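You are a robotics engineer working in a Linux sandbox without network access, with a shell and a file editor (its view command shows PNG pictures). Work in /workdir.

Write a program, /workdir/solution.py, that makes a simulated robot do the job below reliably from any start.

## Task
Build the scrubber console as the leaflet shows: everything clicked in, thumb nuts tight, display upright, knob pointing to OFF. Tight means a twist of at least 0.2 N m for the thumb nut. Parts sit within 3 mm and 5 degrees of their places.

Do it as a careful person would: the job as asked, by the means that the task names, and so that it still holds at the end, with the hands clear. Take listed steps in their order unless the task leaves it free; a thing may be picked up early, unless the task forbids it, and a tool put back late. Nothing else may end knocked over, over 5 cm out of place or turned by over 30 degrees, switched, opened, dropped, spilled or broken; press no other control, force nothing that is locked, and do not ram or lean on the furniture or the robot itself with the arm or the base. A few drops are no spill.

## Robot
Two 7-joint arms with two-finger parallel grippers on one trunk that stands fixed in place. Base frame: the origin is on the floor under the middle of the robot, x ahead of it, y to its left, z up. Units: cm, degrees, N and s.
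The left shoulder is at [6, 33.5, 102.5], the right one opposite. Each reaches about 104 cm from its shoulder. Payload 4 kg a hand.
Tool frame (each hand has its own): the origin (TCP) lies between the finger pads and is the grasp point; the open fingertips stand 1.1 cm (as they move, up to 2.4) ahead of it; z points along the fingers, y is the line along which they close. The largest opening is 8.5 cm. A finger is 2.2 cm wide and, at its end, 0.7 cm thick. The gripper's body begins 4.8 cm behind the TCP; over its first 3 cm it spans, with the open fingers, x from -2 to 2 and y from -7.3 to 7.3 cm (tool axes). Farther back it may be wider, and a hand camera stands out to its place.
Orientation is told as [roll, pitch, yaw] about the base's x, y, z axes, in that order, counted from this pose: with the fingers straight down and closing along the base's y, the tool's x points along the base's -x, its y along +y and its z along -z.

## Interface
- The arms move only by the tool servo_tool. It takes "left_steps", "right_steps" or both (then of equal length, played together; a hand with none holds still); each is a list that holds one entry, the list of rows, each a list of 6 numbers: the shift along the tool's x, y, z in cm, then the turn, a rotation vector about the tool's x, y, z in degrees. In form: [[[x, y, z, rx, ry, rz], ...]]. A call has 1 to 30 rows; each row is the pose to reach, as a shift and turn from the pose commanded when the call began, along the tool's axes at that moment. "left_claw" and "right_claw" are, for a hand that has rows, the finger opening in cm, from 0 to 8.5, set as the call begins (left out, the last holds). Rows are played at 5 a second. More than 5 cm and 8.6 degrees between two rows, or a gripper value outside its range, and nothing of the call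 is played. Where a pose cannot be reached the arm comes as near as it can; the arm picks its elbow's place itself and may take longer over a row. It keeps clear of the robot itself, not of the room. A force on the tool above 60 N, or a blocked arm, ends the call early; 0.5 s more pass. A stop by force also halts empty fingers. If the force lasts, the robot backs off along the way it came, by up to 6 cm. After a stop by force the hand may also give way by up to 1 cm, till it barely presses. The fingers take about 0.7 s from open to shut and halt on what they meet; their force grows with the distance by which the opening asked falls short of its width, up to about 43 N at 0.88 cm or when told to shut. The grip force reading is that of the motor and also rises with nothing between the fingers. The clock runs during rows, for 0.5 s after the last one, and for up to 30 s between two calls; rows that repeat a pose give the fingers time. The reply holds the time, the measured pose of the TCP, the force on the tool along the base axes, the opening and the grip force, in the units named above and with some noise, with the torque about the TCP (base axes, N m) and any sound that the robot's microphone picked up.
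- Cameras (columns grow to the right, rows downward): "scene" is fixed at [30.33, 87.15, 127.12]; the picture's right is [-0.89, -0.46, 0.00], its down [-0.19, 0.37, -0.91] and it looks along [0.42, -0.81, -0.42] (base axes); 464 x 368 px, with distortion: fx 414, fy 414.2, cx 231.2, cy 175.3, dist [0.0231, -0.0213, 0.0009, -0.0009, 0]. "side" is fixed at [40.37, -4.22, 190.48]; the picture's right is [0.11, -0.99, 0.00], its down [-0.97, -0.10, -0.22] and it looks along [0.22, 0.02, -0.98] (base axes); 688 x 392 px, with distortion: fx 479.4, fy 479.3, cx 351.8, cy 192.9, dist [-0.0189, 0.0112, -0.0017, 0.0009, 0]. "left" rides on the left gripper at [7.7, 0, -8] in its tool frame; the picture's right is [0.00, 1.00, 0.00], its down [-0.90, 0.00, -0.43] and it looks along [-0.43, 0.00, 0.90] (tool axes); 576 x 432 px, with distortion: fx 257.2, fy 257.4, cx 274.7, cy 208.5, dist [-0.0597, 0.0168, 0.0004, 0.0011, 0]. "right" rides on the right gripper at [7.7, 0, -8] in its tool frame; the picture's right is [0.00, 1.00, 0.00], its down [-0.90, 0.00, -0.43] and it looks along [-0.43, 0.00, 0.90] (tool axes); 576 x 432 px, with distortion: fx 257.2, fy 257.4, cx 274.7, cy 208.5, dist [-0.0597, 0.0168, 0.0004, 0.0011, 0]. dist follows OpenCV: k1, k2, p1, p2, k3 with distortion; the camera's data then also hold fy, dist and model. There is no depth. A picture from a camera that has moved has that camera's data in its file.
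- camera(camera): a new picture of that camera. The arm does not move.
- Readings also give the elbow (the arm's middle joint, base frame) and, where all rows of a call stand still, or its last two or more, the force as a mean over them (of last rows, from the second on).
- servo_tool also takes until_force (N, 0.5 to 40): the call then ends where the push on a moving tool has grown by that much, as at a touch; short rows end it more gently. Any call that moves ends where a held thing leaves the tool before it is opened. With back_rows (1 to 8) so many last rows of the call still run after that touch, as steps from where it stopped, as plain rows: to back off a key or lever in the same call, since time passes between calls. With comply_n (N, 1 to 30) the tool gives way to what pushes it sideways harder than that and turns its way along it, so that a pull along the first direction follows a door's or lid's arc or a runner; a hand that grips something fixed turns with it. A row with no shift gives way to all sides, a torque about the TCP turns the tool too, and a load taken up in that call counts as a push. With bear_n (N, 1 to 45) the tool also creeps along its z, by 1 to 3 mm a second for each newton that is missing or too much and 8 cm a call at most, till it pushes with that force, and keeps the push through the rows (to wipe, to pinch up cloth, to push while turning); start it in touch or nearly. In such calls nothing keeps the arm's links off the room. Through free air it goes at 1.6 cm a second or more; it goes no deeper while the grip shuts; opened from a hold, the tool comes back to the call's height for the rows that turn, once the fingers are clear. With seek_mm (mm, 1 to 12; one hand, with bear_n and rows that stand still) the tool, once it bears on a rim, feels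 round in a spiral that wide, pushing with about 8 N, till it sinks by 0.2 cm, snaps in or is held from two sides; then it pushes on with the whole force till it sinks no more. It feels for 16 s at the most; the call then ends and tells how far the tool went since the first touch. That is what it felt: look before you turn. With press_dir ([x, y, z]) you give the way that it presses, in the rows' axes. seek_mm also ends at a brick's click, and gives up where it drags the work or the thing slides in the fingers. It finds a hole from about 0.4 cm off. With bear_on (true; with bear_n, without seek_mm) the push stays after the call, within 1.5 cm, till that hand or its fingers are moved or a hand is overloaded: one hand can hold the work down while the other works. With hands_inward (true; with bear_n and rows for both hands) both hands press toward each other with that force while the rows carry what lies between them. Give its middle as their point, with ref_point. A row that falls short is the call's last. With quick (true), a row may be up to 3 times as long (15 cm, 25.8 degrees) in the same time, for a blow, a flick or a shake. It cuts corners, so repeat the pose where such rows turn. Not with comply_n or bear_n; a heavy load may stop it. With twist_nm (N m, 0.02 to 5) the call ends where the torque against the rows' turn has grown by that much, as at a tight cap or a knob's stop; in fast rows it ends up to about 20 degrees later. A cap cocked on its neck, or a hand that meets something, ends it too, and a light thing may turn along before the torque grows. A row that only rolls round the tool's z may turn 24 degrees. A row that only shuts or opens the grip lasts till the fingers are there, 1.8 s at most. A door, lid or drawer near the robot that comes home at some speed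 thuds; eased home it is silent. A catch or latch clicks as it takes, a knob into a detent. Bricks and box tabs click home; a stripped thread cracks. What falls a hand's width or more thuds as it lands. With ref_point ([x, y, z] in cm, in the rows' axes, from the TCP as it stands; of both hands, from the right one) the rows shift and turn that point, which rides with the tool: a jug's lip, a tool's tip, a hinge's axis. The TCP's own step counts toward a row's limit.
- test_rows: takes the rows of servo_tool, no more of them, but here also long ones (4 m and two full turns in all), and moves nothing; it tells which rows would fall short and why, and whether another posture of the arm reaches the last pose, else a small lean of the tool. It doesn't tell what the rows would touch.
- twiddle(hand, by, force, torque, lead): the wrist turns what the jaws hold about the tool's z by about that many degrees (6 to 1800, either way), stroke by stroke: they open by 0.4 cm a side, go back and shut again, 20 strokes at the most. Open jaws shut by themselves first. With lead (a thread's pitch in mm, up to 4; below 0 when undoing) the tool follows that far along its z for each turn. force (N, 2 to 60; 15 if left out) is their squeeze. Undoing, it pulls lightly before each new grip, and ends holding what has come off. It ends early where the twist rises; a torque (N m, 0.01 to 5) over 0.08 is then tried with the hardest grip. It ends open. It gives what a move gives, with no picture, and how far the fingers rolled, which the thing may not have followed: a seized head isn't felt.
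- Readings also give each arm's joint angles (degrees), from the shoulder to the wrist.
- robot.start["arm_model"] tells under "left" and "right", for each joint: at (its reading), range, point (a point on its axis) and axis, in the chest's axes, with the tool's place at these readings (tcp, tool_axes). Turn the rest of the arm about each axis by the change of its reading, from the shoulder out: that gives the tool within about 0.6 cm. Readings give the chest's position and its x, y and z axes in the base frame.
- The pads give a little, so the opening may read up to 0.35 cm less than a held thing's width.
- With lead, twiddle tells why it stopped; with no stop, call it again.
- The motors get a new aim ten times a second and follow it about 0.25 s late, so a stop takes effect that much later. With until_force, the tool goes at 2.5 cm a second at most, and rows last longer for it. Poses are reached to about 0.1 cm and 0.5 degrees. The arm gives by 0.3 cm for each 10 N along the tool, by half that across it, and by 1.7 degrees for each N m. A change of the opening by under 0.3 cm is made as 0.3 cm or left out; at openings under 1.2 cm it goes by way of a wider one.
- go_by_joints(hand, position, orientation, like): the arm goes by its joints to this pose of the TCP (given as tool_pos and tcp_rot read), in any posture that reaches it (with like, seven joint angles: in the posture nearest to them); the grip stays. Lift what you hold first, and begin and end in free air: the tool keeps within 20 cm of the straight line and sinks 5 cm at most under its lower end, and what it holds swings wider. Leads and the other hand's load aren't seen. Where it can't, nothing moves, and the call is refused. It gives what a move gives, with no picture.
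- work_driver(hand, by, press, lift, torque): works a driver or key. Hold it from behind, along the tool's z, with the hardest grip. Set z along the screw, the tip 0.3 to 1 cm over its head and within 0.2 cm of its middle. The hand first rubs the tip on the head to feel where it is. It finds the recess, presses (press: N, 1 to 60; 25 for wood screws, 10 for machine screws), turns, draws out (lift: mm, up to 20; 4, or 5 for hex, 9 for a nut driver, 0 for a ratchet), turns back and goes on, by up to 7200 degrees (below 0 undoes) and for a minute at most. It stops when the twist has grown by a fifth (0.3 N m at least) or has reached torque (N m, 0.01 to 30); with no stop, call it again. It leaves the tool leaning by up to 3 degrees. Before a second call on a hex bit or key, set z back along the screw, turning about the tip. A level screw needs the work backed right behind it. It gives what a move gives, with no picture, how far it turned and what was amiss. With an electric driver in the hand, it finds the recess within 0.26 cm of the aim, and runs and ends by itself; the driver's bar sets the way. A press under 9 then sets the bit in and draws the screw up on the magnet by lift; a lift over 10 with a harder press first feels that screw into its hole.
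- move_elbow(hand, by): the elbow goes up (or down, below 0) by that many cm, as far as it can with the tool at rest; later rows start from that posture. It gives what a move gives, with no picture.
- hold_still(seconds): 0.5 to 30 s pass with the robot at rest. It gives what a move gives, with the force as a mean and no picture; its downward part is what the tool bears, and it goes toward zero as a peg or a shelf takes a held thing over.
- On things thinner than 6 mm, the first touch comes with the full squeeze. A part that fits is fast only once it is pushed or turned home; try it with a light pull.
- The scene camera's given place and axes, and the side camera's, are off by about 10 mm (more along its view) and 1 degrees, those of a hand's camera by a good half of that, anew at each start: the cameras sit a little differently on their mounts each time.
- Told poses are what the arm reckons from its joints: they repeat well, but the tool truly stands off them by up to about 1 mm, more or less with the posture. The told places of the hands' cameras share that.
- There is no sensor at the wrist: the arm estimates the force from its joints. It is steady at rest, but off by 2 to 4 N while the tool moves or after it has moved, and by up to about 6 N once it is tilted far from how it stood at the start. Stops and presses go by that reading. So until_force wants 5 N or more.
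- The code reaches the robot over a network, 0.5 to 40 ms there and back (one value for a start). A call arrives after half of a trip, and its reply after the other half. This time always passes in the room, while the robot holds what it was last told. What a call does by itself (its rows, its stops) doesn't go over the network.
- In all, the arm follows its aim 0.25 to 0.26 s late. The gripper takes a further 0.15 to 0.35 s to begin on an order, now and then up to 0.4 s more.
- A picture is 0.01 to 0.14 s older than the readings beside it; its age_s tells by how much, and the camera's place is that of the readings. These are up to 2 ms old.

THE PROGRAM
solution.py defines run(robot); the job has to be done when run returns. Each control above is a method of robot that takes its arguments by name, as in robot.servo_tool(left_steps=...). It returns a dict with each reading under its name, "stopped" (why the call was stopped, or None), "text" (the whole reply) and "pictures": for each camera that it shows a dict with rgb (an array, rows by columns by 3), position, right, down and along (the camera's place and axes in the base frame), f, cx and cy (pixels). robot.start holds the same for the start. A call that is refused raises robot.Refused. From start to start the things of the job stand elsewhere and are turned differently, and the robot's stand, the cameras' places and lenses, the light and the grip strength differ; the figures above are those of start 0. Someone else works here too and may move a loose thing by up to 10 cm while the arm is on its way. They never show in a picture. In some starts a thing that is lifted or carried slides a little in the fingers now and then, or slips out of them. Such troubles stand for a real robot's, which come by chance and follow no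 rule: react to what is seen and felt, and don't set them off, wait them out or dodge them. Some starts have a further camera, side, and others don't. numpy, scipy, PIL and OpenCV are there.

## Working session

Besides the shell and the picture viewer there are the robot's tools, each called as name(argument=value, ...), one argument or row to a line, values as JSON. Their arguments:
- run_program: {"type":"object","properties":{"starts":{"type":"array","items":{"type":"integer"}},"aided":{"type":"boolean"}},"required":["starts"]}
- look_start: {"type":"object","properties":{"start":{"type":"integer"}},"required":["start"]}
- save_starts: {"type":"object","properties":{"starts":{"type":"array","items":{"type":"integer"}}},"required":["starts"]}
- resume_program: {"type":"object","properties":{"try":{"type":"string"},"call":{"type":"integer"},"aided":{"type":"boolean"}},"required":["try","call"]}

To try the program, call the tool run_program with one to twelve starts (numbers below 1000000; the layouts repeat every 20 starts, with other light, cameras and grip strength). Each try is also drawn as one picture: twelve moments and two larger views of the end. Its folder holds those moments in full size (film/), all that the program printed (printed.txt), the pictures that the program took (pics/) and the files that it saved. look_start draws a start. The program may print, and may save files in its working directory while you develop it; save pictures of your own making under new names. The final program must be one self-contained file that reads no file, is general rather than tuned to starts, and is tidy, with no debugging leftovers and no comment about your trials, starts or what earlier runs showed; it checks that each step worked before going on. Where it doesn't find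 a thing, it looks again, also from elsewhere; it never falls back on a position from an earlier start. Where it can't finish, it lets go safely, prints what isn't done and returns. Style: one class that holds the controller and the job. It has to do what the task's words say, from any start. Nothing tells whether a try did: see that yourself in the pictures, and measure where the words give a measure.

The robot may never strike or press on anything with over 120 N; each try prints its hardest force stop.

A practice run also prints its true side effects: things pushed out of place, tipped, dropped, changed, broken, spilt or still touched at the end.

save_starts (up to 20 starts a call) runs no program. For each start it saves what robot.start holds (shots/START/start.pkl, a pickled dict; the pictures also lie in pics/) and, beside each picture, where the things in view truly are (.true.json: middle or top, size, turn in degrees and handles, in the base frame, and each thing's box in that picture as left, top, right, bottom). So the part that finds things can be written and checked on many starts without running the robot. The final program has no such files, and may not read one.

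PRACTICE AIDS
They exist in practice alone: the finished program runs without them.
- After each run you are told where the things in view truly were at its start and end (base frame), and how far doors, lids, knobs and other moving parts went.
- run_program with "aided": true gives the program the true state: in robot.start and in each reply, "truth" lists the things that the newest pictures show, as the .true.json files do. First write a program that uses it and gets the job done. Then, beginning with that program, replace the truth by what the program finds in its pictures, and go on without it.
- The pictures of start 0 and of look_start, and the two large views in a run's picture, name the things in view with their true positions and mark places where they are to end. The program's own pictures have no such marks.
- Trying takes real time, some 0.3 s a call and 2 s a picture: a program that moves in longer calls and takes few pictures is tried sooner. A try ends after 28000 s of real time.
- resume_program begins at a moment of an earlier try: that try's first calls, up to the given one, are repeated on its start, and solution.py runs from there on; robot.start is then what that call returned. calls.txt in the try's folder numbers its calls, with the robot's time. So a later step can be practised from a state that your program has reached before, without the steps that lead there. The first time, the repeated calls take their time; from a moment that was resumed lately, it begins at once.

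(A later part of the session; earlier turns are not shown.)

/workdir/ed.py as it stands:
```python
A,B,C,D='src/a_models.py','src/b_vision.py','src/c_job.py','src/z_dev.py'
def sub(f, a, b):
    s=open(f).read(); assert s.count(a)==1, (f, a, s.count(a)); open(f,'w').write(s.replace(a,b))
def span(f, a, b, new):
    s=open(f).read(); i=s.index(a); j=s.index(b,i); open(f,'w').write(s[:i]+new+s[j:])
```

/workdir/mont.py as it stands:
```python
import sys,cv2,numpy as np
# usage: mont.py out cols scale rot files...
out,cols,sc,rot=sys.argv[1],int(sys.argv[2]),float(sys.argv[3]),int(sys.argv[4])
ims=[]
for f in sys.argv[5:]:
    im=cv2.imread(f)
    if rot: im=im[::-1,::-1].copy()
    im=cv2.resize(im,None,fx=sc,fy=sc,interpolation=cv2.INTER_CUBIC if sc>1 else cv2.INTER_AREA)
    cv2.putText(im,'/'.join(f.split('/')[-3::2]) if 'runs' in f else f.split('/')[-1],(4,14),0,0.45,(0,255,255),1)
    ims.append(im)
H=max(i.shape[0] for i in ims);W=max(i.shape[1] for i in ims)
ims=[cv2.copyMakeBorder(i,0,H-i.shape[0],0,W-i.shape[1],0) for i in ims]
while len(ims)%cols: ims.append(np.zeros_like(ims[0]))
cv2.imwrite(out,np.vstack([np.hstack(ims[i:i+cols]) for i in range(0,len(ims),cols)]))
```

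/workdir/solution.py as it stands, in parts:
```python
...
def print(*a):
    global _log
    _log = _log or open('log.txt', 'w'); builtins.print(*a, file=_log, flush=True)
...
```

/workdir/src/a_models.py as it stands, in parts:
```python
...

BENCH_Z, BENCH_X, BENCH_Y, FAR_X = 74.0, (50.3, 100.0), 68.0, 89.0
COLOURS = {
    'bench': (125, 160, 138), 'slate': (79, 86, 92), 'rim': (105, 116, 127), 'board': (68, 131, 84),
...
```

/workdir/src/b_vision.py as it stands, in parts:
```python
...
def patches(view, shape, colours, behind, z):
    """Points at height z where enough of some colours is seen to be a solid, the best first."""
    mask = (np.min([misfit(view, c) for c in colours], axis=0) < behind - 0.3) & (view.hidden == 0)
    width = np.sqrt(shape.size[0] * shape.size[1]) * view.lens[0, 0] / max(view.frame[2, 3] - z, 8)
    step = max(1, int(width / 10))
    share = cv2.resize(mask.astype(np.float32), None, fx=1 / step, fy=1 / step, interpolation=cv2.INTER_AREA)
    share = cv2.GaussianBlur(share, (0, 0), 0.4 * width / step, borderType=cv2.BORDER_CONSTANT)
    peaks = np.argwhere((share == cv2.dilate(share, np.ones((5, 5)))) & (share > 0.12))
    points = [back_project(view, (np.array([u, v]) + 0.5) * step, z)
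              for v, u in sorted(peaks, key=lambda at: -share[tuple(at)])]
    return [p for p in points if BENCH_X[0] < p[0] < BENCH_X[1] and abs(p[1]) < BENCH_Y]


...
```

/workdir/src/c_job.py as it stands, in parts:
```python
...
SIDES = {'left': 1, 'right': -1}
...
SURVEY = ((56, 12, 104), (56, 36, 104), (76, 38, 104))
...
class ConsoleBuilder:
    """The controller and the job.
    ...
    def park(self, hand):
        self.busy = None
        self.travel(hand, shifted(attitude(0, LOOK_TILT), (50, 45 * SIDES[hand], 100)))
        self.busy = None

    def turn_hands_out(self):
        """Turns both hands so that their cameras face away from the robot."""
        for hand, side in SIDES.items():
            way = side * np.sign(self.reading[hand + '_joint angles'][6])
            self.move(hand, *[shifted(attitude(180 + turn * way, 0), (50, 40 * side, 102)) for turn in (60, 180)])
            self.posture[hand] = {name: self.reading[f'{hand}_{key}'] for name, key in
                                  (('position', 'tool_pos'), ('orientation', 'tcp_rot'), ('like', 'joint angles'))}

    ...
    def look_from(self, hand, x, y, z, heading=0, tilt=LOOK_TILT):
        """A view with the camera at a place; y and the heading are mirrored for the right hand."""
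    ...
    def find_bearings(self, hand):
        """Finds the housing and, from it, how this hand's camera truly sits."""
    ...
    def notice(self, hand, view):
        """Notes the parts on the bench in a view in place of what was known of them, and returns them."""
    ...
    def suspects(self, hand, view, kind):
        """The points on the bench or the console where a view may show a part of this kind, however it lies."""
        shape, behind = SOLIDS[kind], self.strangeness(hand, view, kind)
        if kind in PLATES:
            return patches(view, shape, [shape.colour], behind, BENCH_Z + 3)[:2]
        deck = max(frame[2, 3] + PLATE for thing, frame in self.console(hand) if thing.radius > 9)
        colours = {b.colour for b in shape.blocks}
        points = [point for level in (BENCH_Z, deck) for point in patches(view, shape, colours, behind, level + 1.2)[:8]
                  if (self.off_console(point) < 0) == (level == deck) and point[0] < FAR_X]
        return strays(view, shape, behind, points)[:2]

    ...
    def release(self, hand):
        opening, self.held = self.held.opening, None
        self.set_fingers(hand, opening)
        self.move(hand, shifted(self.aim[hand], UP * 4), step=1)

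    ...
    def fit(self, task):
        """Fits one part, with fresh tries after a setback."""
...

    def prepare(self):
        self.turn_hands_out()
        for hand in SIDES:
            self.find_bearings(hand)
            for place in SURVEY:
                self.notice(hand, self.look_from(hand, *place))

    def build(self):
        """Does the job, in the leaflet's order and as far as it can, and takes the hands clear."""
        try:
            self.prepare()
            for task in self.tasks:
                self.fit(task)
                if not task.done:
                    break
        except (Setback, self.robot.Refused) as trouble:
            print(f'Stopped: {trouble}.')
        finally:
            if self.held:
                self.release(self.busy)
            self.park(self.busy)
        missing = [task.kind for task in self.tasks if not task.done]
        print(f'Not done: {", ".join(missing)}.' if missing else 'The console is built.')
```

```bash
cd /workdir && cp -r src src_bak_1450 && python - <<'E'
from ed import *
sub(A,"BENCH_Z, BENCH_X, BENCH_Y, FAR_X = 74.0, (50.3, 100.0), 68.0, 89.0\n","BENCH_Z, BENCH_X, BENCH_Y, LEAFLET_X = 74.0, (50.3, 100.0), 68.0, 89.0\n")
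sub(B,"    return [p for p in points if BENCH_X[0] < p[0] < BENCH_X[1] and abs(p[1]) < BENCH_Y]\n",
"    far = BENCH_X[1] if shape.radius > 9 else LEAFLET_X\n    return [p for p in points if BENCH_X[0] < p[0] < far and abs(p[1]) < BENCH_Y]\n")
sub(C," == (level == deck) and point[0] < FAR_X]"," == (level == deck)]")
span(C,"    def prepare(self):","        missing = [task.kind",'''    def prepare(self):
        self.turn_hands_out()
        for hand in SIDES:
            self.find_bearings(hand)
            for place in SURVEY:
                self.notice(hand, self.look_from(hand, *place))

    def assemble(self):
        self.prepare()
        for task in self.tasks:
            self.fit(task)
            if not task.done:
                break

    def withdraw(self):
        if self.held:
            self.release(self.busy)
        if self.busy:
            self.park(self.busy)

    def build(self):
        """Does the job, in the leaflet's order and as far as it can, and takes the hands clear."""
        for stage in (self.assemble, self.withdraw):
            try:
                stage()
            except (Setback, self.robot.Refused) as trouble:
                print(f'Stopped: {trouble}.')
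''')
E
sed -n 238,252p src/b_vision.py; grep -n FAR_X src/*.py
cat > src/y_run.py <<'E'


def run(robot):
    ConsoleBuilder(robot).build()
E
cat > mkf.sh <<'E'
#!/bin/sh
# final-form build
cd /workdir; cat src/a_models.py src/b_vision.py src/c_job.py src/y_run.py > solution.py; python -c "import ast;ast.parse(open('solution.py').read())"; python -m pyflakes solution.py 2>/dev/null | head; wc -l solution.py
E
chmod +x mkf.sh; ./mkf.sh; tail -32 solution.py
```

```text
def patches(view, shape, colours, behind, z):
    """Points at height z where enough of some colours is seen to be a solid, the best first."""
    mask = (np.min([misfit(view, c) for c in colours], axis=0) < behind - 0.3) & (view.hidden == 0)
    width = np.sqrt(shape.size[0] * shape.size[1]) * view.lens[0, 0] / max(view.frame[2, 3] - z, 8)
    step = max(1, int(width / 10))
    share = cv2.resize(mask.astype(np.float32), None, fx=1 / step, fy=1 / step, interpolation=cv2.INTER_AREA)
    share = cv2.GaussianBlur(share, (0, 0), 0.4 * width / step, borderType=cv2.BORDER_CONSTANT)
    peaks = np.argwhere((share == cv2.dilate(share, np.ones((5, 5)))) & (share > 0.12))
    points = [back_project(view, (np.array([u, v]) + 0.5) * step, z)
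              for v, u in sorted(peaks, key=lambda at: -share[tuple(at)])]
    far = BENCH_X[1] if shape.radius > 9 else LEAFLET_X
    return [p for p in points if BENCH_X[0] < p[0] < far and abs(p[1]) < BENCH_Y]

1499 solution.py
        for hand in SIDES:
            self.find_bearings(hand)
            for place in SURVEY:
                self.notice(hand, self.look_from(hand, *place))

    def assemble(self):
        self.prepare()
        for task in self.tasks:
            self.fit(task)
            if not task.done:
                break

    def withdraw(self):
        if self.held:
            self.release(self.busy)
        if self.busy:
            self.park(self.busy)

    def build(self):
        """Does the job, in the leaflet's order and as far as it can, and takes the hands clear."""
        for stage in (self.assemble, self.withdraw):
            try:
                stage()
            except (Setback, self.robot.Refused) as trouble:
                print(f'Stopped: {trouble}.')
        missing = [task.kind for task in self.tasks if not task.done]
        print(f'Not done: {", ".join(missing)}.' if missing else 'The console is built.')



def run(robot):
    ConsoleBuilder(robot).build()
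```

```bash
cd /workdir && python - <<'E'
s=open('src/c_job.py').read().rstrip('\n')+'\n'; open('src/c_job.py','w').write(s)
E
./mkf.sh; tail -8 solution.py
```

```text
1498 solution.py
            except (Setback, self.robot.Refused) as trouble:
                print(f'Stopped: {trouble}.')
        missing = [task.kind for task in self.tasks if not task.done]
        print(f'Not done: {", ".join(missing)}.' if missing else 'The console is built.')


def run(robot):
    ConsoleBuilder(robot).build()
```

run_program(
  starts=[45,46,47,48,49,50,51,52,53,54,57,59],
)

```text
start 45: the program ran to its end; ended at 1091 s after 502 calls; force stops 0; side effects: none; picture: runs/031_start45/film.png
truly, at the start (base frame, cm): relay board middle [82.1, -33.7, 75.2], turned -110.0 degrees; console fascia middle [76.9, 32.4, 75.0], turned -104.0 degrees; plug-in relay middle [60.7, 13.0, 75.3], turned -79.0 degrees; plug-in relay middle [55.6, 18.2, 75.3], turned -100.0 degrees; cartridge fuse middle [61.9, 34.6, 75.2], turned -100.0 degrees; cartridge fuse middle [62.9, 30.4, 75.2], turned -91.0 degrees; cartridge fuse middle [61.5, 24.7, 75.2], turned -122.0 degrees; thumb nut middle [69.3, -19.2, 74.7], turned -110.0 degrees; thumb nut middle [71.4, -25.1, 74.7], turned -80.0 degrees; push button middle [55.0, -25.7, 75.2], turned -86.0 degrees; push button middle [61.3, -26.1, 75.2], turned -58.0 degrees; push button middle [54.5, -33.8, 75.2], turned -123.0 degrees; signal lens middle [56.6, -16.1, 75.3], turned -85.0 degrees; signal lens middle [59.6, -7.6, 75.3], turned -114.0 degrees; stop button middle [69.2, -38.5, 76.0], turned -58.0 degrees; hour display middle [57.5, 1.3, 75.0], turned -95.0 degrees
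truly, at the end (base frame, cm): relay board middle [75.9, 0.0, 77.1], turned -90.0 degrees; console fascia middle [75.9, 0.0, 81.0], turned -90.0 degrees; plug-in relay middle [78.0, 5.4, 77.7], turned -90.0 degrees; plug-in relay middle [73.8, 5.4, 77.7], turned -90.0 degrees; cartridge fuse middle [79.0, -5.0, 77.6], turned -90.0 degrees; cartridge fuse middle [75.9, -5.0, 77.6], turned -89.0 degrees; cartridge fuse middle [72.8, -5.0, 77.6], turned -90.0 degrees; thumb nut middle [76.8, 11.3, 81.3], turned -123.0 degrees; thumb nut middle [76.7, -11.3, 81.3], turned -102.0 degrees; push button middle [71.4, 9.2, 80.6], turned -55.0 degrees; push button middle [71.4, 4.6, 80.6], turned -38.0 degrees; push button middle [71.5, -4.6, 80.6], turned -103.0 degrees; signal lens middle [81.3, 8.0, 80.7], turned -65.0 degrees; signal lens middle [81.4, -8.0, 80.7], turned -124.0 degrees; stop button middle [75.1, 0.0, 81.8], turned -27.0 degrees; hour display middle [80.9, 0.0, 80.6], turned -90.0 degrees
The console is built.

start 46: the program ran to its end; ended at 1137 s after 543 calls; force stops 0; side effects: none; picture: runs/031_start46/film.png
truly, at the start (base frame, cm): relay board middle [82.1, -29.3, 75.2], turned -125.0 degrees; console fascia middle [73.1, 33.9, 75.0], turned -87.0 degrees; plug-in relay middle [57.8, 9.8, 75.3], turned -88.0 degrees; plug-in relay middle [56.1, 20.7, 75.3], turned -105.0 degrees; cartridge fuse middle [59.1, 32.4, 75.2], turned -69.0 degrees; cartridge fuse middle [58.4, 39.3, 75.2], turned -90.0 degrees; cartridge fuse middle [63.4, 16.0, 75.2], turned -82.0 degrees; thumb nut middle [65.7, -21.5, 74.7], turned -81.0 degrees; thumb nut middle [64.9, -31.0, 74.7], turned -96.0 degrees; push button middle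 [57.1, -30.7, 75.2], turned -76.0 degrees; push button middle [58.7, -25.1, 75.2], turned -86.0 degrees; push button middle [55.4, -37.5, 75.2], turned -88.0 degrees; signal lens middle [61.6, -16.9, 75.3], turned -91.0 degrees; signal lens middle [55.1, -4.1, 75.3], turned -94.0 degrees; stop button middle [66.3, -38.1, 76.0], turned -88.0 degrees; hour display middle [60.6, -1.8, 75.0], turned -82.0 degrees
truly, at the end (base frame, cm): relay board middle [75.9, 0.0, 77.1], turned -90.0 degrees; console fascia middle [75.9, 0.0, 81.0], turned -90.0 degrees; plug-in relay middle [73.8, 5.4, 77.7], turned -90.0 degrees; plug-in relay middle [78.0, 5.4, 77.7], turned -90.0 degrees; cartridge fuse middle [79.0, -5.0, 77.6], turned -90.0 degrees; cartridge fuse middle [75.9, -5.0, 77.6], turned -90.0 degrees; cartridge fuse middle [72.8, -5.0, 77.6], turned -90.0 degrees; thumb nut middle [76.7, -11.3, 81.3], turned -103.0 degrees; thumb nut middle [76.8, 11.3, 81.3], turned -93.0 degrees; push button middle [71.4, 9.2, 80.6], turned -36.0 degrees; push button middle [71.4, 4.6, 80.6], turned -70.0 degrees; push button middle [71.4, -4.6, 80.6], turned -68.0 degrees; signal lens middle [81.3, 8.0, 80.7], turned -67.0 degrees; signal lens middle [81.3, -8.0, 80.7], turned -104.0 degrees; stop button middle [75.1, 0.0, 81.8], turned -58.0 degrees; hour display middle [80.9, 0.0, 80.6], turned -90.0 degrees
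The relay: the fingers did not get hold of it.
The orange lens: it has slipped out of the fingers.
The console is built.

start 47: the program ran to its end; ended at 1091 s after 513 calls; force stops 0; side effects: none; picture: runs/031_start47/film.png
truly, at the start (base frame, cm): relay board middle [82.9, -29.3, 75.2], turned -102.0 degrees; console fascia middle [74.8, 33.2, 75.0], turned -86.0 degrees; plug-in relay middle [60.2, 10.4, 75.3], turned -97.0 degrees; plug-in relay middle [61.9, 20.8, 75.3], turned -95.0 degrees; cartridge fuse middle [62.1, 29.9, 75.2], turned -96.0 degrees; cartridge fuse middle [53.5, 35.6, 75.2], turned -81.0 degrees; cartridge fuse middle [55.3, 18.1, 75.2], turned -90.0 degrees; thumb nut middle [73.0, -27.5, 74.7], turned -87.0 degrees; thumb nut middle [67.4, -18.9, 74.7], turned -100.0 degrees; push button middle [66.3, -30.4, 75.2], turned -89.0 degrees; push button middle [60.8, -27.6, 75.2], turned -115.0 degrees; push button middle [63.6, -36.7, 75.2], turned -54.0 degrees; signal lens middle [55.6, -8.3, 75.3], turned -87.0 degrees; signal lens middle [61.8, -1.0, 75.3], turned -108.0 degrees; stop button middle [70.8, -40.1, 76.0], turned -118.0 degrees; hour display middle [56.4, 1.6, 75.0], turned -94.0 degrees
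truly, at the end (base frame, cm): relay board middle [75.9, 0.0, 77.1], turned -90.0 degrees; console fascia middle [75.9, 0.0, 81.0], turned -90.0 degrees; plug-in relay middle [78.0, 5.4, 77.8], turned -90.0 degrees; plug-in relay middle [73.8, 5.4, 77.7], turned -90.0 degrees; cartridge fuse middle [79.0, -5.0, 77.6], turned -90.0 degrees; cartridge fuse middle [75.9, -5.0, 77.6], turned -90.0 degrees; cartridge fuse middle [72.8, -5.0, 77.6], turned -90.0 degrees; thumb nut middle [76.8, -11.3, 81.3], turned -110.0 degrees; thumb nut middle [76.8, 11.3, 81.3], turned -161.0 degrees; push button middle [71.4, 9.2, 80.6], turned -38.0 degrees; push button middle [71.4, 4.6, 80.6], turned -95.0 degrees; push button middle [71.4, -4.6, 80.6], turned -35.0 degrees; signal lens middle [81.3, 8.0, 80.7], turned -67.0 degrees; signal lens middle [81.3, -8.0, 80.7], turned -119.0 degrees; stop button middle [75.1, 0.0, 81.8], turned -78.0 degrees; hour display middle [80.9, 0.0, 80.6], turned -90.0 degrees
The knob: it has slipped out of the fingers.
The console is built.

start 48: the program ran to its end; ended at 1054 s after 502 calls; force stops 0; side effects: none; picture: runs/031_start48/film.png
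truly, at the start (base frame, cm): relay board middle [81.3, -31.8, 75.2], turned -104.0 degrees; console fascia middle [79.0, 34.5, 75.0], turned -71.0 degrees; plug-in relay middle [59.9, 13.4, 75.3], turned -85.0 degrees; plug-in relay middle [54.5, 14.7, 75.3], turned -86.0 degrees; cartridge fuse middle [59.9, 32.6, 75.2], turned -56.0 degrees; cartridge fuse middle [64.1, 29.2, 75.2], turned -106.0 degrees; cartridge fuse middle [64.2, 22.8, 75.2], turned -56.0 degrees; thumb nut middle [65.8, -19.9, 74.7], turned -98.0 degrees; thumb nut middle [65.5, -30.9, 74.7], turned -69.0 degrees; push button middle [54.8, -19.0, 75.2], turned -118.0 degrees; push button middle [60.3, -29.3, 75.2], turned -65.0 degrees; push button middle [58.6, -36.4, 75.2], turned -74.0 degrees; signal lens middle [70.2, -20.8, 75.3], turned -75.0 degrees; signal lens middle [57.0, -8.8, 75.3], turned -85.0 degrees; stop button middle [68.4, -39.8, 76.0], turned -63.0 degrees; hour display middle [59.8, 2.8, 75.0], turned -104.0 degrees
truly, at the end (base frame, cm): relay board middle [75.9, 0.0, 77.1], turned -90.0 degrees; console fascia middle [75.9, 0.0, 81.0], turned -90.0 degrees; plug-in relay middle [73.8, 5.4, 77.7], turned -90.0 degrees; plug-in relay middle [78.0, 5.4, 77.8], turned -90.0 degrees; cartridge fuse middle [79.0, -5.0, 77.6], turned -90.0 degrees; cartridge fuse middle [75.9, -5.0, 77.6], turned -90.0 degrees; cartridge fuse middle [72.8, -5.0, 77.6], turned -90.0 degrees; thumb nut middle [76.8, -11.3, 81.3], turned -120.0 degrees; thumb nut middle [76.8, 11.3, 81.3], turned -73.0 degrees; push button middle [71.4, 9.2, 80.6], turned -98.0 degrees; push button middle [71.4, 4.6, 80.6], turned -35.0 degrees; push button middle [71.5, -4.6, 80.6], turned -55.0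 degrees; signal lens middle [81.3, 8.0, 80.7], turned -55.0 degrees; signal lens middle [81.4, -8.0, 80.7], turned -94.0 degrees; stop button middle [75.1, 0.0, 81.8], turned -23.0 degrees; hour display middle [80.9, 0.0, 80.6], turned -90.0 degrees
The console is built.

start 49: the program ran to its end; ended at 1070 s after 505 calls; force stops 0; side effects: none; picture: runs/031_start49/film.png
truly, at the start (base frame, cm): relay board middle [80.1, -31.9, 75.2], turned -114.0 degrees; console fascia middle [74.5, 31.2, 75.0], turned -83.0 degrees; plug-in relay middle [55.5, 10.9, 75.3], turned -49.0 degrees; plug-in relay middle [60.6, 20.9, 75.3], turned -91.0 degrees; cartridge fuse middle [53.2, 24.3, 75.2], turned -62.0 degrees; cartridge fuse middle [54.7, 36.6, 75.2], turned -74.0 degrees; cartridge fuse middle [58.4, 27.4, 75.2], turned -99.0 degrees; thumb nut middle [65.0, -26.0, 74.7], turned -104.0 degrees; thumb nut middle [67.3, -33.1, 74.7], turned -100.0 degrees; push button middle [55.0, -24.9, 75.2], turned -83.0 degrees; push button middle [53.6, -19.6, 75.2], turned -98.0 degrees; push button middle [60.4, -35.5, 75.2], turned -84.0 degrees; signal lens middle [69.2, -18.6, 75.3], turned -97.0 degrees; signal lens middle [61.7, -17.6, 75.3], turned -83.0 degrees; stop button middle [66.5, -42.4, 76.0], turned -103.0 degrees; hour display middle [60.1, -1.1, 75.0], turned -56.0 degrees
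truly, at the end (base frame, cm): relay board middle [75.9, 0.0, 77.1], turned -90.0 degrees; console fascia middle [75.9, 0.0, 81.0], turned -90.0 degrees; plug-in relay middle [78.0, 5.4, 77.7], turned -90.0 degrees; plug-in relay middle [73.8, 5.4, 77.7], turned -90.0 degrees; cartridge fuse middle [75.9, -5.0, 77.6], turned -89.0 degrees; cartridge fuse middle [72.8, -5.0, 77.6], turned -90.0 degrees; thumb nut middle [76.7, -11.3, 81.3], turned -127.0 degrees; thumb nut middle [76.8, 11.3, 81.3], turned -99.0 degrees; push button middle [71.5, 9.3, 80.6], turned -54.0 degrees; push button middle [71.5, 4.7, 80.6], turned -89.0 degrees; push button middle [71.4, -4.5, 80.6], turned -64.0 degrees; signal lens middle [81.4, 8.0, 80.7], turned -77.0 degrees; signal lens middle [81.3, -8.0, 80.7], turned -83.0 degrees; stop button middle [75.1, 0.0, 81.8], turned -63.0 degrees; hour display middle [80.9, 0.0, 80.6], turned -90.0 degrees; water knob middle [71.4, -9.1, 81.7], turned -90.0 degrees
The console is built.

start 50: the program ran to its end; ended at 1557 s after 730 calls; force stops 0; side effects: none; picture: runs/031_start50/film.png
truly, at the start (base frame, cm): relay board middle [82.2, -34.4, 75.2], turned -73.0 degrees; console fascia middle [74.6, 34.8, 75.0], turned -81.0 degrees; plug-in relay middle [54.6, 8.2, 75.3], turned -86.0 degrees; plug-in relay middle [62.0, 10.8, 75.3], turned -113.0 degrees; cartridge fuse middle [54.6, 32.0, 75.2], turned -87.0 degrees; cartridge fuse middle [54.9, 39.1, 75.2], turned -123.0 degrees; cartridge fuse middle [58.0, 23.8, 75.2], turned -76.0 degrees; thumb nut middle [77.5, -20.2, 74.7], turned -67.0 degrees; thumb nut middle [65.8, -23.6, 74.7], turned -99.0 degrees; push button middle [55.3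, -29.4, 75.2], turned -94.0 degrees; push button middle [59.9, -23.9, 75.2], turned -82.0 degrees; push button middle [58.3, -36.5, 75.2], turned -98.0 degrees; signal lens middle [58.9, -18.6, 75.3], turned -120.0 degrees; signal lens middle [59.1, -11.9, 75.3], turned -84.0 degrees; stop button middle [68.4, -36.8, 76.0], turned -97.0 degrees; hour display middle [60.1, -0.4, 75.0], turned -89.0 degrees
truly, at the end (base frame, cm): relay board middle [75.9, -0.1, 77.1], turned -90.0 degrees; console fascia middle [75.9, -0.1, 81.0], turned -90.0 degrees; plug-in relay middle [73.8, 5.3, 77.7], turned -90.0 degrees; plug-in relay middle [78.0, 5.3, 77.7], turned -90.0 degrees; cartridge fuse middle [79.0, -5.1, 77.6], turned -90.0 degrees; cartridge fuse middle [75.9, -5.1, 77.6], turned -90.0 degrees; cartridge fuse middle [72.8, -5.1, 77.6], turned -90.0 degrees; thumb nut middle [76.8, 11.2, 81.3], turned -79.0 degrees; thumb nut middle [76.8, -11.4, 81.3], turned -123.0 degrees; push button middle [55.3, -29.4, 75.2], turned -94.0 degrees; push button middle [59.9, -23.9, 75.2], turned -82.0 degrees; push button middle [58.3, -36.5, 75.2], turned -98.0 degrees; signal lens middle [81.3, 7.9, 80.7], turned -104.0 degrees; signal lens middle [81.3, -8.1, 80.7], turned -83.0 degrees; stop button middle [68.4, -36.8, 76.0], turned -97.0 degrees; hour display middle [80.9, -0.1, 80.6], turned -90.0 degrees
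The orange lens: the fingers did not get hold of it.
The white button: it is not found.
The white button: it is not found.
The white button: it is not found.
The white button: it is not found.
The white button: it is not found.
The white button: it is not found.
Not done: white button, blue button, green button, knob, stop button.

start 51: the program ran to its end; ended at 1521 s after 745 calls; force stops 0; side effects: none; picture: runs/031_start51/film.png
truly, at the start (base frame, cm): relay board middle [85.8, -29.0, 75.2], turned -81.0 degrees; console fascia middle [80.2, 35.8, 75.0], turned -111.0 degrees; plug-in relay middle [61.2, 8.8, 75.3], turned -106.0 degrees; plug-in relay middle [56.0, 14.1, 75.3], turned -71.0 degrees; cartridge fuse middle [56.3, 26.2, 75.2], turned -70.0 degrees; cartridge fuse middle [64.0, 33.9, 75.2], turned -80.0 degrees; cartridge fuse middle [64.4, 20.9, 75.2], turned -89.0 degrees; thumb nut middle [74.4, -22.3, 74.7], turned -67.0 degrees; thumb nut middle [69.8, -29.3, 74.7], turned -115.0 degrees; push button middle [53.7, -25.8, 75.2], turned -89.0 degrees; push button middle [54.9, -17.3, 75.2], turned -52.0 degrees; push button middle [73.9, -41.5, 75.2], turned -55.0 degrees; signal lens middle [67.2, -22.3, 75.3], turned -74.0 degrees; signal lens middle [61.1, -17.4, 75.3], turned -60.0 degrees; stop button middle [74.7, -34.9, 76.0], turned -99.0 degrees; hour display middle [55.9, -3.2, 75.0], turned -93.0 degrees
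truly, at the end (base frame, cm): relay board middle [75.9, -0.1, 77.1], turned -90.0 degrees; console fascia middle [75.9, -0.1, 81.0], turned -90.0 degrees; plug-in relay middle [73.8, 5.3, 77.7], turned -91.0 degrees; plug-in relay middle [78.0, 5.3, 77.7], turned -91.0 degrees; cartridge fuse middle [79.0, -5.1, 77.6], turned -90.0 degrees; cartridge fuse middle [75.9, -5.1, 77.6], turned -90.0 degrees; cartridge fuse middle [72.8, -5.0, 77.6], turned -90.0 degrees; thumb nut middle [76.7, -11.4, 81.3], turned -90.0 degrees; thumb nut middle [76.8, 11.2, 81.3], turned -118.0 degrees; push button middle [71.4, 9.1, 80.6], turned -59.0 degrees; push button middle [71.4, 4.5, 80.6], turned -42.0 degrees; push button middle [71.4, -4.7, 80.6], turned -13.0 degrees; signal lens middle [81.3, 7.9, 80.7], turned -54.0 degrees; signal lens middle [81.3, -8.1, 80.7], turned 10.0 degrees; stop button middle [75.1, -0.1, 81.8], turned -116.0 degrees; hour display middle [80.9, -0.1, 80.6], turned -90.0 degrees
The board: it has slipped out of the fingers.
The relay: it does not go into its seat.
The yellow fuse: it does not go into its seat.
The purple lens: the fingers did not get hold of it.
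The purple lens: it has slipped out of the fingers.
The purple lens: it has slipped out of the fingers.
The stop button: it has slipped out of the fingers.
The console is built.

start 52: the program ran to its end; ended at 1057 s after 494 calls; force stops 0; side effects: none; picture: runs/031_start52/film.png
truly, at the start (base frame, cm): relay board middle [89.2, -32.7, 75.2], turned -83.0 degrees; console fascia middle [79.4, 35.2, 75.0], turned -107.0 degrees; plug-in relay middle [56.5, 12.1, 75.3], turned -92.0 degrees; plug-in relay middle [59.3, 18.8, 75.3], turned -105.0 degrees; cartridge fuse middle [57.8, 31.9, 75.2], turned -63.0 degrees; cartridge fuse middle [63.4, 36.3, 75.2], turned -76.0 degrees; cartridge fuse middle [65.6, 25.3, 75.2], turned -90.0 degrees; thumb nut middle [76.6, -19.9, 74.7], turned -87.0 degrees; thumb nut middle [75.3, -28.6, 74.7], turned -118.0 degrees; push button middle [58.0, -31.1, 75.2], turned -66.0 degrees; push button middle [67.5, -22.3, 75.2], turned -100.0 degrees; push button middle [68.8, -28.7, 75.2], turned -72.0 degrees; signal lens middle [56.1, -18.0, 75.3], turned -108.0 degrees; signal lens middle [62.1, -10.5, 75.3], turned -109.0 degrees; stop button middle [70.0, -41.6, 76.0], turned -80.0 degrees; hour display middle [59.6, 0.2, 75.0], turned -53.0 degrees
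truly, at the end (base frame, cm): relay board middle [75.9, 0.0, 77.1], turned -90.0 degrees; console fascia middle [76.0, 0.1, 81.0], turned -90.0 degrees; plug-in relay middle [78.0, 5.4, 77.7], turned -90.0 degrees; plug-in relay middle [73.8, 5.4, 77.7], turned -90.0 degrees; cartridge fuse middle [79.0, -5.0, 77.6], turned -91.0 degrees; cartridge fuse middle [75.9, -5.0, 77.6], turned -90.0 degrees; cartridge fuse middle [72.8, -5.0, 77.6], turned -90.0 degrees; thumb nut middle [76.7, -11.3, 81.3], turned -107.0 degrees; thumb nut middle [76.8, 11.3, 81.3], turned -120.0 degrees; push button middle [71.5, 9.3, 80.6], turned -15.0 degrees; push button middle [71.5, 4.7, 80.6], turned -80.0 degrees; push button middle [71.4, -4.5, 80.6], turned -53.0 degrees; signal lens middle [81.4, 8.0, 80.7], turned -78.0 degrees; signal lens middle [81.3, -8.0, 80.7], turned -106.0 degrees; stop button middle [75.2, 0.1, 81.8], turned -40.0 degrees; hour display middle [81.0, 0.0, 80.6], turned -90.0 degrees
The console is built.

start 53: the program ran to its end; ended at 1060 s after 495 calls; force stops 0; side effects: none; picture: runs/031_start53/film.png
truly, at the start (base frame, cm): relay board middle [82.1, -32.5, 75.2], turned -125.0 degrees; console fascia middle [83.9, 31.1, 75.0], turned -102.0 degrees; plug-in relay middle [66.2, 22.5, 75.3], turned -100.0 degrees; plug-in relay middle [56.4, 8.9, 75.3], turned -120.0 degrees; cartridge fuse middle [53.5, 25.5, 75.2], turned -74.0 degrees; cartridge fuse middle [58.0, 37.1, 75.2], turned -101.0 degrees; cartridge fuse middle [59.0, 19.0, 75.2], turned -132.0 degrees; thumb nut middle [68.9, -23.2, 74.7], turned -92.0 degrees; thumb nut middle [68.4, -27.7, 74.7], turned -99.0 degrees; push button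 middle [54.5, -19.4, 75.2], turned -115.0 degrees; push button middle [62.3, -22.9, 75.2], turned -106.0 degrees; push button middle [56.8, -32.3, 75.2], turned -106.0 degrees; signal lens middle [53.7, -10.7, 75.3], turned -63.0 degrees; signal lens middle [71.1, -18.3, 75.3], turned -98.0 degrees; stop button middle [68.2, -37.4, 76.0], turned -54.0 degrees; hour display middle [61.1, -0.9, 75.0], turned -95.0 degrees
truly, at the end (base frame, cm): relay board middle [75.9, 0.0, 77.1], turned -90.0 degrees; console fascia middle [75.9, 0.0, 81.0], turned -90.0 degrees; plug-in relay middle [78.0, 5.4, 77.7], turned -90.0 degrees; plug-in relay middle [73.8, 5.4, 77.7], turned -90.0 degrees; cartridge fuse middle [79.1, -5.0, 77.6], turned -90.0 degrees; cartridge fuse middle [76.0, -5.0, 77.6], turned -91.0 degrees; cartridge fuse middle [72.9, -5.0, 77.6], turned -90.0 degrees; thumb nut middle [76.8, -11.3, 81.3], turned -121.0 degrees; thumb nut middle [76.8, 11.3, 81.3], turned -169.0 degrees; push button middle [71.4, 9.2, 80.6], turned -95.0 degrees; push button middle [71.4, 4.6, 80.6], turned -87.0 degrees; push button middle [71.4, -4.6, 80.6], turned -85.0 degrees; signal lens middle [81.3, 8.0, 80.7], turned -43.0 degrees; signal lens middle [81.3, -8.0, 80.7], turned -108.0 degrees; stop button middle [75.1, 0.0, 81.8], turned -24.0 degrees; hour display middle [80.9, 0.0, 80.6], turned -90.0 degrees
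The console is built.

start 54: the program ran to its end; ended at 1050 s after 493 calls; force stops 0; side effects: none; picture: runs/031_start54/film.png
truly, at the start (base frame, cm): relay board middle [83.2, -27.2, 75.2], turned -71.0 degrees; console fascia middle [87.2, 33.1, 75.0], turned -105.0 degrees; plug-in relay middle [56.3, 12.6, 75.3], turned -58.0 degrees; plug-in relay middle [61.8, 11.0, 75.3], turned -74.0 degrees; cartridge fuse middle [69.8, 28.6, 75.2], turned -68.0 degrees; cartridge fuse middle [59.4, 37.4, 75.2], turned -63.0 degrees; cartridge fuse middle [55.7, 25.9, 75.2], turned -86.0 degrees; thumb nut middle [69.0, -26.0, 74.7], turned -79.0 degrees; thumb nut middle [66.8, -21.1, 74.7], turned -97.0 degrees; push button middle [54.2, -31.6, 75.2], turned -95.0 degrees; push button middle [56.7, -23.6, 75.2], turned -106.0 degrees; push button middle [69.3, -44.7, 75.2], turned -107.0 degrees; signal lens middle [71.2, -18.4, 75.3], turned -103.0 degrees; signal lens middle [57.3, -9.2, 75.3], turned -69.0 degrees; stop button middle [66.8, -33.2, 76.0], turned -111.0 degrees; hour display middle [57.2, 2.7, 75.0], turned -106.0 degrees
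truly, at the end (base frame, cm): relay board middle [75.9, 0.0, 77.1], turned -90.0 degrees; console fascia middle [75.9, 0.0, 81.0], turned -90.0 degrees; plug-in relay middle [78.0, 5.4, 77.7], turned -90.0 degrees; plug-in relay middle [73.8, 5.4, 77.7], turned -90.0 degrees; cartridge fuse middle [79.0, -5.0, 77.6], turned -91.0 degrees; cartridge fuse middle [75.9, -5.0, 77.6], turned -90.0 degrees; cartridge fuse middle [72.8, -5.0, 77.6], turned -91.0 degrees; thumb nut middle [76.8, 11.3, 81.3], turned -71.0 degrees; thumb nut middle [76.8, -11.3, 81.3], turned -129.0 degrees; push button middle [71.4, 9.3, 80.6], turned -55.0 degrees; push button middle [71.4, 4.7, 80.6], turned -86.0 degrees; push button middle [71.4, -4.5, 80.6], turned -77.0 degrees; signal lens middle [81.3, 8.0, 80.7], turned -93.0 degrees; signal lens middle [81.3, -8.0, 80.7], turned -80.0 degrees; stop button middle [75.1, 0.0, 81.8], turned -80.0 degrees; hour display middle [80.9, 0.0, 80.6], turned -90.0 degrees
The console is built.

start 57: the program ran to its end; ended at 1087 s after 505 calls; force stops 0; side effects: none; picture: runs/031_start57/film.png
truly, at the start (base frame, cm): relay board middle [79.2, -27.5, 75.2], turned -83.0 degrees; console fascia middle [77.9, 36.3, 75.0], turned -72.0 degrees; plug-in relay middle [55.9, 8.7, 75.3], turned -67.0 degrees; plug-in relay middle [62.0, 14.8, 75.3], turned -99.0 degrees; cartridge fuse middle [59.6, 32.8, 75.2], turned -58.0 degrees; cartridge fuse middle [55.2, 36.1, 75.2], turned -76.0 degrees; cartridge fuse middle [56.5, 26.7, 75.2], turned -83.0 degrees; thumb nut middle [64.4, -18.8, 74.7], turned -123.0 degrees; thumb nut middle [68.6, -26.7, 74.7], turned -118.0 degrees; push button middle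 [54.1, -24.1, 75.2], turned -91.0 degrees; push button middle [61.3, -28.6, 75.2], turned -89.0 degrees; push button middle [65.7, -39.7, 75.2], turned -54.0 degrees; signal lens middle [53.8, -7.9, 75.3], turned -75.0 degrees; signal lens middle [61.2, -2.9, 75.3], turned -85.0 degrees; stop button middle [81.1, -41.6, 76.0], turned -77.0 degrees; hour display middle [56.6, -0.2, 75.0], turned -93.0 degrees
truly, at the end (base frame, cm): relay board middle [75.9, 0.0, 77.1], turned -90.0 degrees; console fascia middle [75.9, 0.1, 81.0], turned -90.0 degrees; plug-in relay middle [73.9, 5.5, 77.7], turned -89.0 degrees; plug-in relay middle [78.1, 5.4, 77.7], turned -90.0 degrees; cartridge fuse middle [79.0, -5.0, 77.6], turned -90.0 degrees; cartridge fuse middle [75.9, -5.0, 77.6], turned -90.0 degrees; cartridge fuse middle [72.8, -4.9, 77.6], turned -90.0 degrees; thumb nut middle [76.8, -11.3, 81.3], turned -155.0 degrees; thumb nut middle [76.8, 11.3, 81.3], turned -130.0 degrees; push button middle [71.4, 9.3, 80.6], turned -61.0 degrees; push button middle [71.4, 4.7, 80.6], turned -69.0 degrees; push button middle [71.4, -4.5, 80.6], turned -23.0 degrees; signal lens middle [81.3, 8.1, 80.7], turned -45.0 degrees; signal lens middle [81.3, -7.9, 80.7], turned -96.0 degrees; stop button middle [75.1, 0.1, 81.8], turned -37.0 degrees; hour display middle [80.9, 0.1, 80.6], turned -90.0 degrees
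The console is built.

start 59: the program ran to its end; ended at 1053 s after 501 calls; force stops 0; side effects: none; picture: runs/031_start59/film.png
truly, at the start (base frame, cm): relay board middle [81.9, -34.6, 75.2], turned -119.0 degrees; console fascia middle [79.4, 36.4, 75.0], turned -92.0 degrees; plug-in relay middle [58.0, 11.1, 75.3], turned -44.0 degrees; plug-in relay middle [64.4, 26.7, 75.3], turned -102.0 degrees; cartridge fuse middle [64.0, 32.4, 75.2], turned -86.0 degrees; cartridge fuse middle [62.9, 37.6, 75.2], turned -85.0 degrees; cartridge fuse middle [57.0, 21.3, 75.2], turned -128.0 degrees; thumb nut middle [71.2, -19.3, 74.7], turned -118.0 degrees; thumb nut middle [66.0, -28.9, 74.7], turned -100.0 degrees; push button middle [53.9, -19.7, 75.2], turned -93.0 degrees; push button middle [55.5, -14.8, 75.2], turned -100.0 degrees; push button middle [58.4, -29.0, 75.2], turned -107.0 degrees; signal lens middle [62.5, -16.2, 75.3], turned -112.0 degrees; signal lens middle [63.1, -11.7, 75.3], turned -78.0 degrees; stop button middle [65.4, -37.2, 76.0], turned -93.0 degrees; hour display middle [56.1, 0.0, 75.0], turned -71.0 degrees
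truly, at the end (base frame, cm): relay board middle [75.9, 0.0, 77.1], turned -90.0 degrees; console fascia middle [75.9, 0.0, 81.0], turned -90.0 degrees; plug-in relay middle [78.0, 5.4, 77.7], turned -90.0 degrees; plug-in relay middle [73.8, 5.4, 77.7], turned -90.0 degrees; cartridge fuse middle [79.0, -5.0, 77.6], turned -91.0 degrees; cartridge fuse middle [75.9, -5.0, 77.6], turned -90.0 degrees; thumb nut middle [76.7, -11.4, 81.3], turned -142.0 degrees; thumb nut middle [76.8, 11.2, 81.3], turned -92.0 degrees; push button middle [71.4, 9.2, 80.6], turned -72.0 degrees; push button middle [71.4, 4.6, 80.6], turned -91.0 degrees; push button middle [71.4, -4.6, 80.6], turned -97.0 degrees; signal lens middle [81.3, 8.0, 80.7], turned -93.0 degrees; signal lens middle [81.3, -8.0, 80.7], turned -79.0 degrees; stop button middle [75.1, 0.0, 81.8], turned -63.0 degrees; hour display middle [80.9, 0.0, 80.6], turned -90.0 degrees; water knob middle [71.4, -9.2, 81.7], turned -90.0 degrees
The console is built.
```

```bash
cd /workdir; cp solution.py final_031.py; ls runs/031_start50/pics | grep png | tr '\n' ' '; python mont.py v/m.png 3 0.9 0 $(ls runs/031_start50/pics/*right.png | head -9)
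```

```text
000_left.png 000_right.png 000_scene.png 000_side.png 008_left.png 011_left.png 013_left.png 016_left.png 018_left.png 021_left.png 023_left.png 027_right.png 030_right.png 032_right.png 035_right.png 037_right.png 040_right.png 042_right.png 045_right.png 050_right.png 053_right.png 055_right.png 067_right.png 071_left.png 076_left.png 079_left.png 081_left.png 089_left.png 091_left.png 105_left.png 110_left.png 112_left.png 115_left.png 127_left.png 132_left.png 134_left.png 137_left.png 149_left.png 154_left.png 157_left.png 159_left.png 172_left.png 176_left.png 180_left.png 182_left.png 194_left.png 196_left.png 198_left.png 203_left.png 205_left.png 207_left.png 217_left.png 221_right.png 225_right.png 227_right.png 229_right.png 240_left.png 315_right.png 319_right.png 321_right.png 323_right.png 333_right.png 404_right.png 408_right.png 410_right.png 412_right.png 423_left.png 431_left.png 434_right.png 436_right.png 438_right.png 440_right.png 442_right.png 444_right.png 446_right.png 450_left.png 454_left.png 456_left.png 458_left.png 468_left.png 472_left.png 474_left.png 476_left.png 497_right.png 499_right.png 501_right.png 504_right.png 506_right.png 509_left.png 511_left.png 513_left.png 515_left.png 518_right.png 520_right.png 522_right.png 525_left.png 527_left.png 529_left.png 533_right.png 539_right.png 541_right.png 543_right.png 545_right.png 547_right.png 549_right.png 551_right.png 553_right.png 555_right.png 558_right.png 560_right.png 562_right.png 564_right.png 567_left.png 569_left.png 571_left.png 573_left.png 575_left.png 577_left.png 579_left.png 582_right.png 584_right.png 586_right.png 589_right.png 591_right.png 593_right.png 595_right.png 597_right.png 599_right.png 601_right.png 603_right.png 605_right.png 607_right.png 609_right.png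 616_left.png 619_left.png 621_left.png 623_left.png 625_left.png 627_left.png 629_left.png 632_right.png 634_right.png 636_right.png 638_right.png 640_right.png 642_right.png 644_right.png 646_right.png 648_right.png 650_right.png 652_right.png 655_right.png 657_right.png 659_right.png 666_left.png 668_left.png 670_left.png 672_left.png 674_left.png 676_left.png 678_left.png 681_right.png 683_right.png 685_right.png 687_right.png 690_right.png 692_right.png 694_right.png 696_right.png 698_right.png 700_right.png 702_right.png 704_right.png 706_right.png 708_right.png 715_left.png 717_left.png 719_left.png 721_left.png 723_left.png 725_left.png 728_left.png 731_right.png 733_right.png 735_right.png 737_right.png 739_right.png 741_right.png 743_right.png 745_right.png 747_right.png 749_right.png 751_right.png 753_right.png 755_right.png 757_right.png 765_left.png 767_left.png 769_left.png 771_left.png 773_left.png 775_left.png 777_left.png 780_right.png 782_right.png 784_right.png 786_right.png 788_right.png 790_right.png 792_right.png 
```

View /workdir/v/m.png

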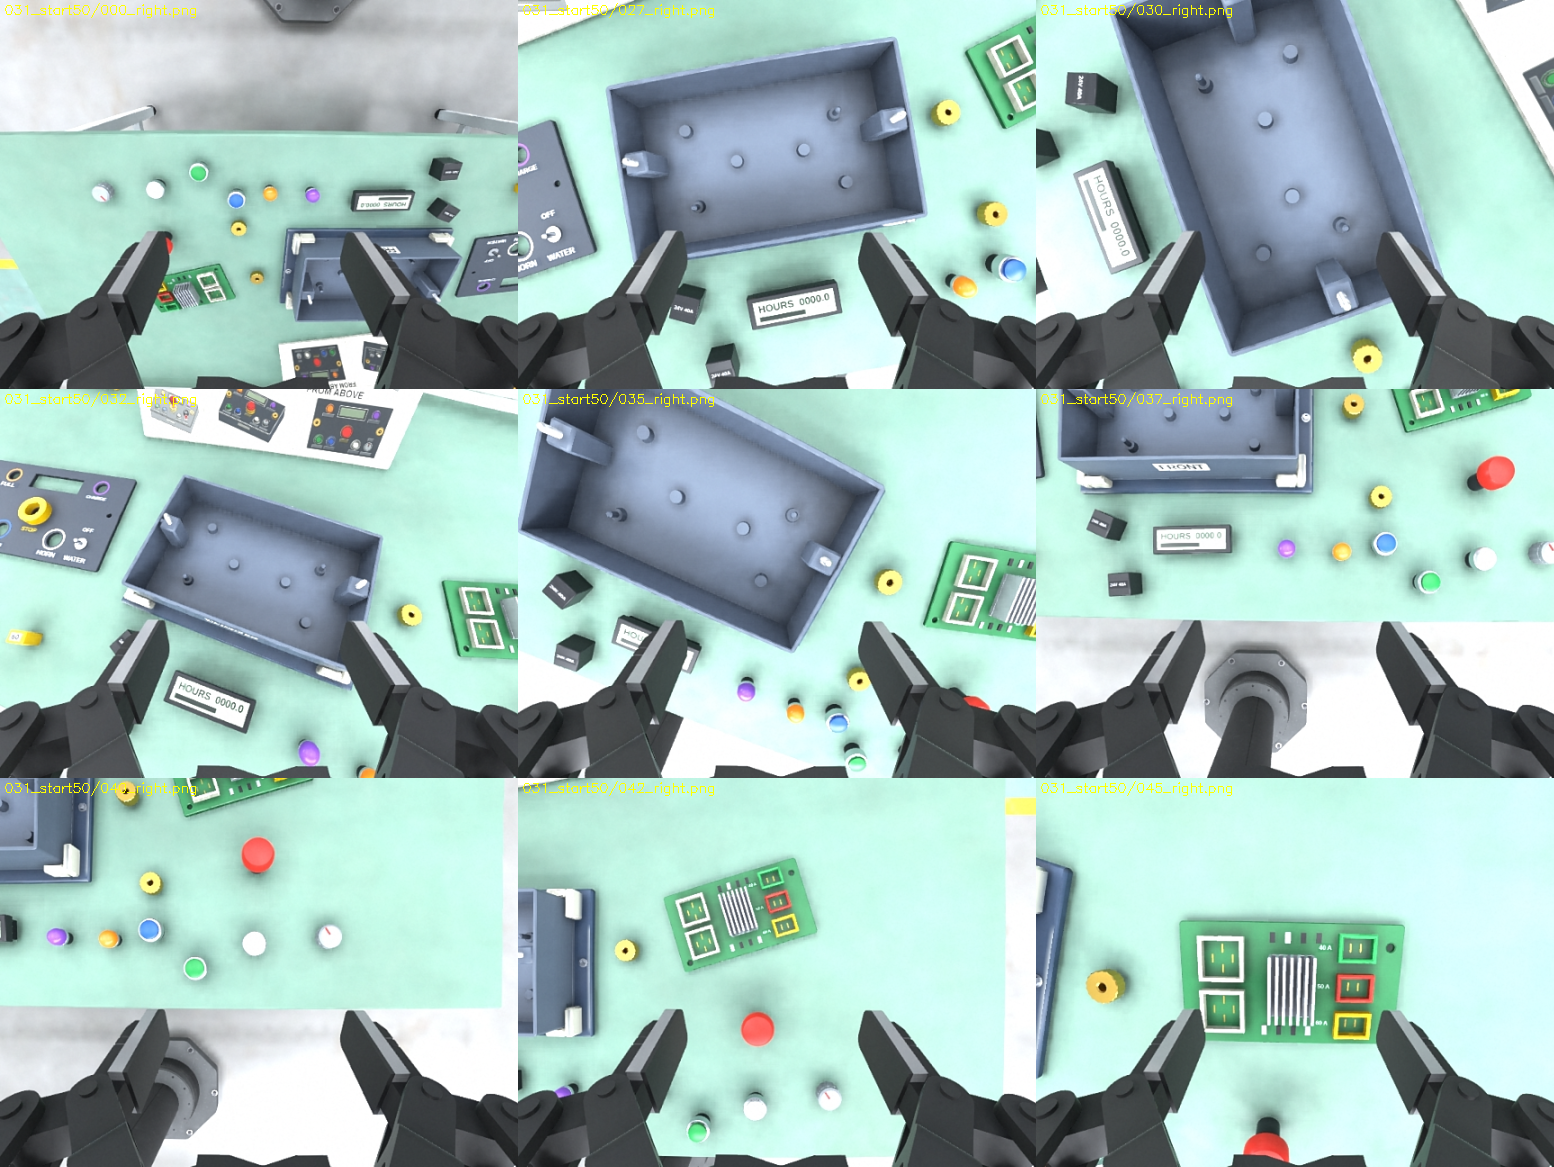

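```bash
cd /workdir && cat > t_bright.py <<'E'
import glob,cv2,numpy as np,re,sys
rows={}
for f in glob.glob('runs/*/pics/000_*.png')+glob.glob('shots/*/pics/000_*.png'):
    m=re.search(r'(?:start|shots/)(\d+)/pics/000_(left|right)',f)
    if not m or (int(m[1]),m[2]) in rows: continue
    im=cv2.imread(f)[:,:,::-1].astype(float); r,g,b=im.reshape(-1,3).T
    k=(g>1.12*r)&(g<1.5*r)&(g>1.03*b)&(g>90)
    if k.mean()<0.02: rows[int(m[1]),m[2]]=(0,0,0,k.mean(),0,0,0); continue
    gray=im.mean(2); noise=np.median(abs(gray-cv2.GaussianBlur(gray,(0,0),1.5)).ravel()[k])*1.48
    sharp=np.percentile(abs(cv2.Laplacian(gray,-1)),99.5)/np.median(g[k])
    rows[int(m[1]),m[2]]=(np.median(r[k]),np.median(g[k]),np.median(b[k]),k.mean(),noise,sharp,np.percentile(gray,2))
l=sorted(rows.items(),key=lambda kv:kv[1][1])
print(len(l))
for k,v in l[:8]+l[len(l)//2:len(l)//2+1]+l[-14:]: print(k,np.round(v,2))
a=np.array([v for k,v in l if v[1]>0]); print('g/r',np.percentile(a[:,1]/a[:,0],[0,5,50,95,100]).round(2),'g/b',np.percentile(a[:,1]/a[:,2],[0,5,50,95,100]).round(2),'noise',np.percentile(a[:,4],[0,50,95,100]).round(2),'sharp',np.percentile(a[:,5],[0,5,50,100]).round(2))
E
python t_bright.py; cat runs/031_start50/pics/040_right.json
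```

```text
114
(41, 'right') [103.   124.   108.     0.32   1.49   1.05  20.67]
(44, 'right') [118.   150.   137.     0.36   1.67   0.34  30.  ]
(53, 'left') [122.   152.   140.     0.33   1.55   0.89  24.33]
(29, 'left') [118.   153.   139.     0.3    2.03   0.25  27.  ]
(14, 'left') [125.   154.   140.     0.3    1.5    0.61  31.  ]
(9, 'left') [122.   154.   138.     0.33   0.98   0.39  24.67]
(40, 'left') [128.   155.   139.     0.32   1.32   0.66  23.67]
(12, 'left') [129.   157.   141.     0.27   0.98   0.49  24.67]
(28, 'left') [138.   174.   157.     0.39   1.6    0.31  34.33]
(32, 'left') [159.   195.   178.     0.39   0.83   0.37  43.67]
(30, 'left') [150.   196.   187.     0.27   2.27   0.72  34.  ]
(11, 'right') [154.   196.   176.     0.36   1.99   0.39  42.33]
(8, 'left') [157.   197.   180.     0.31   0.85   0.48  41.33]
(42, 'right') [155.   198.   179.     0.33   0.92   0.48  41.67]
(31, 'right') [148.   199.   189.     0.34   1.52   0.41  36.  ]
(47, 'left') [155.   200.   184.     0.26   0.92   0.41  39.  ]
(32, 'right') [1.57e+02 2.01e+02 1.88e+02 3.90e-01 7.40e-01 1.80e-01 4.70e+01]
(48, 'left') [164.   202.   180.     0.3    0.86   0.44  35.  ]
(7, 'right') [160.   202.   181.     0.38   1.8    0.38  44.  ]
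(12, 'right') [170.   205.   184.     0.42   1.04   0.25  37.67]
(19, 'left') [163.   206.   190.     0.29   0.89   0.41  39.33]
(47, 'right') [176.   224.   206.     0.34   1.87   0.35  45.67]
(50, 'right') [177.   225.   209.     0.38   1.15   0.69  42.33]
g/r [1.19 1.21 1.27 1.32 1.37] g/b [1.03 1.06 1.1  1.14 1.16] noise [0.74 1.24 2.27 2.36] sharp [0.18 0.21 0.42 1.05]
{"position": [55.98, -36.0, 104.01], "right": [-0.0037, -1.0, -0.0005], "down": [-1.0, 0.0037, 0.0047], "along": [-0.0047, 0.0005, -1.0], "f": 257.2, "cx": 274.7, "cy": 208.5, "fy": 257.4, "dist": [-0.0597, 0.0168, 0.0004, 0.0011, 0], "model": "radial", "age_s": 0.078}
```

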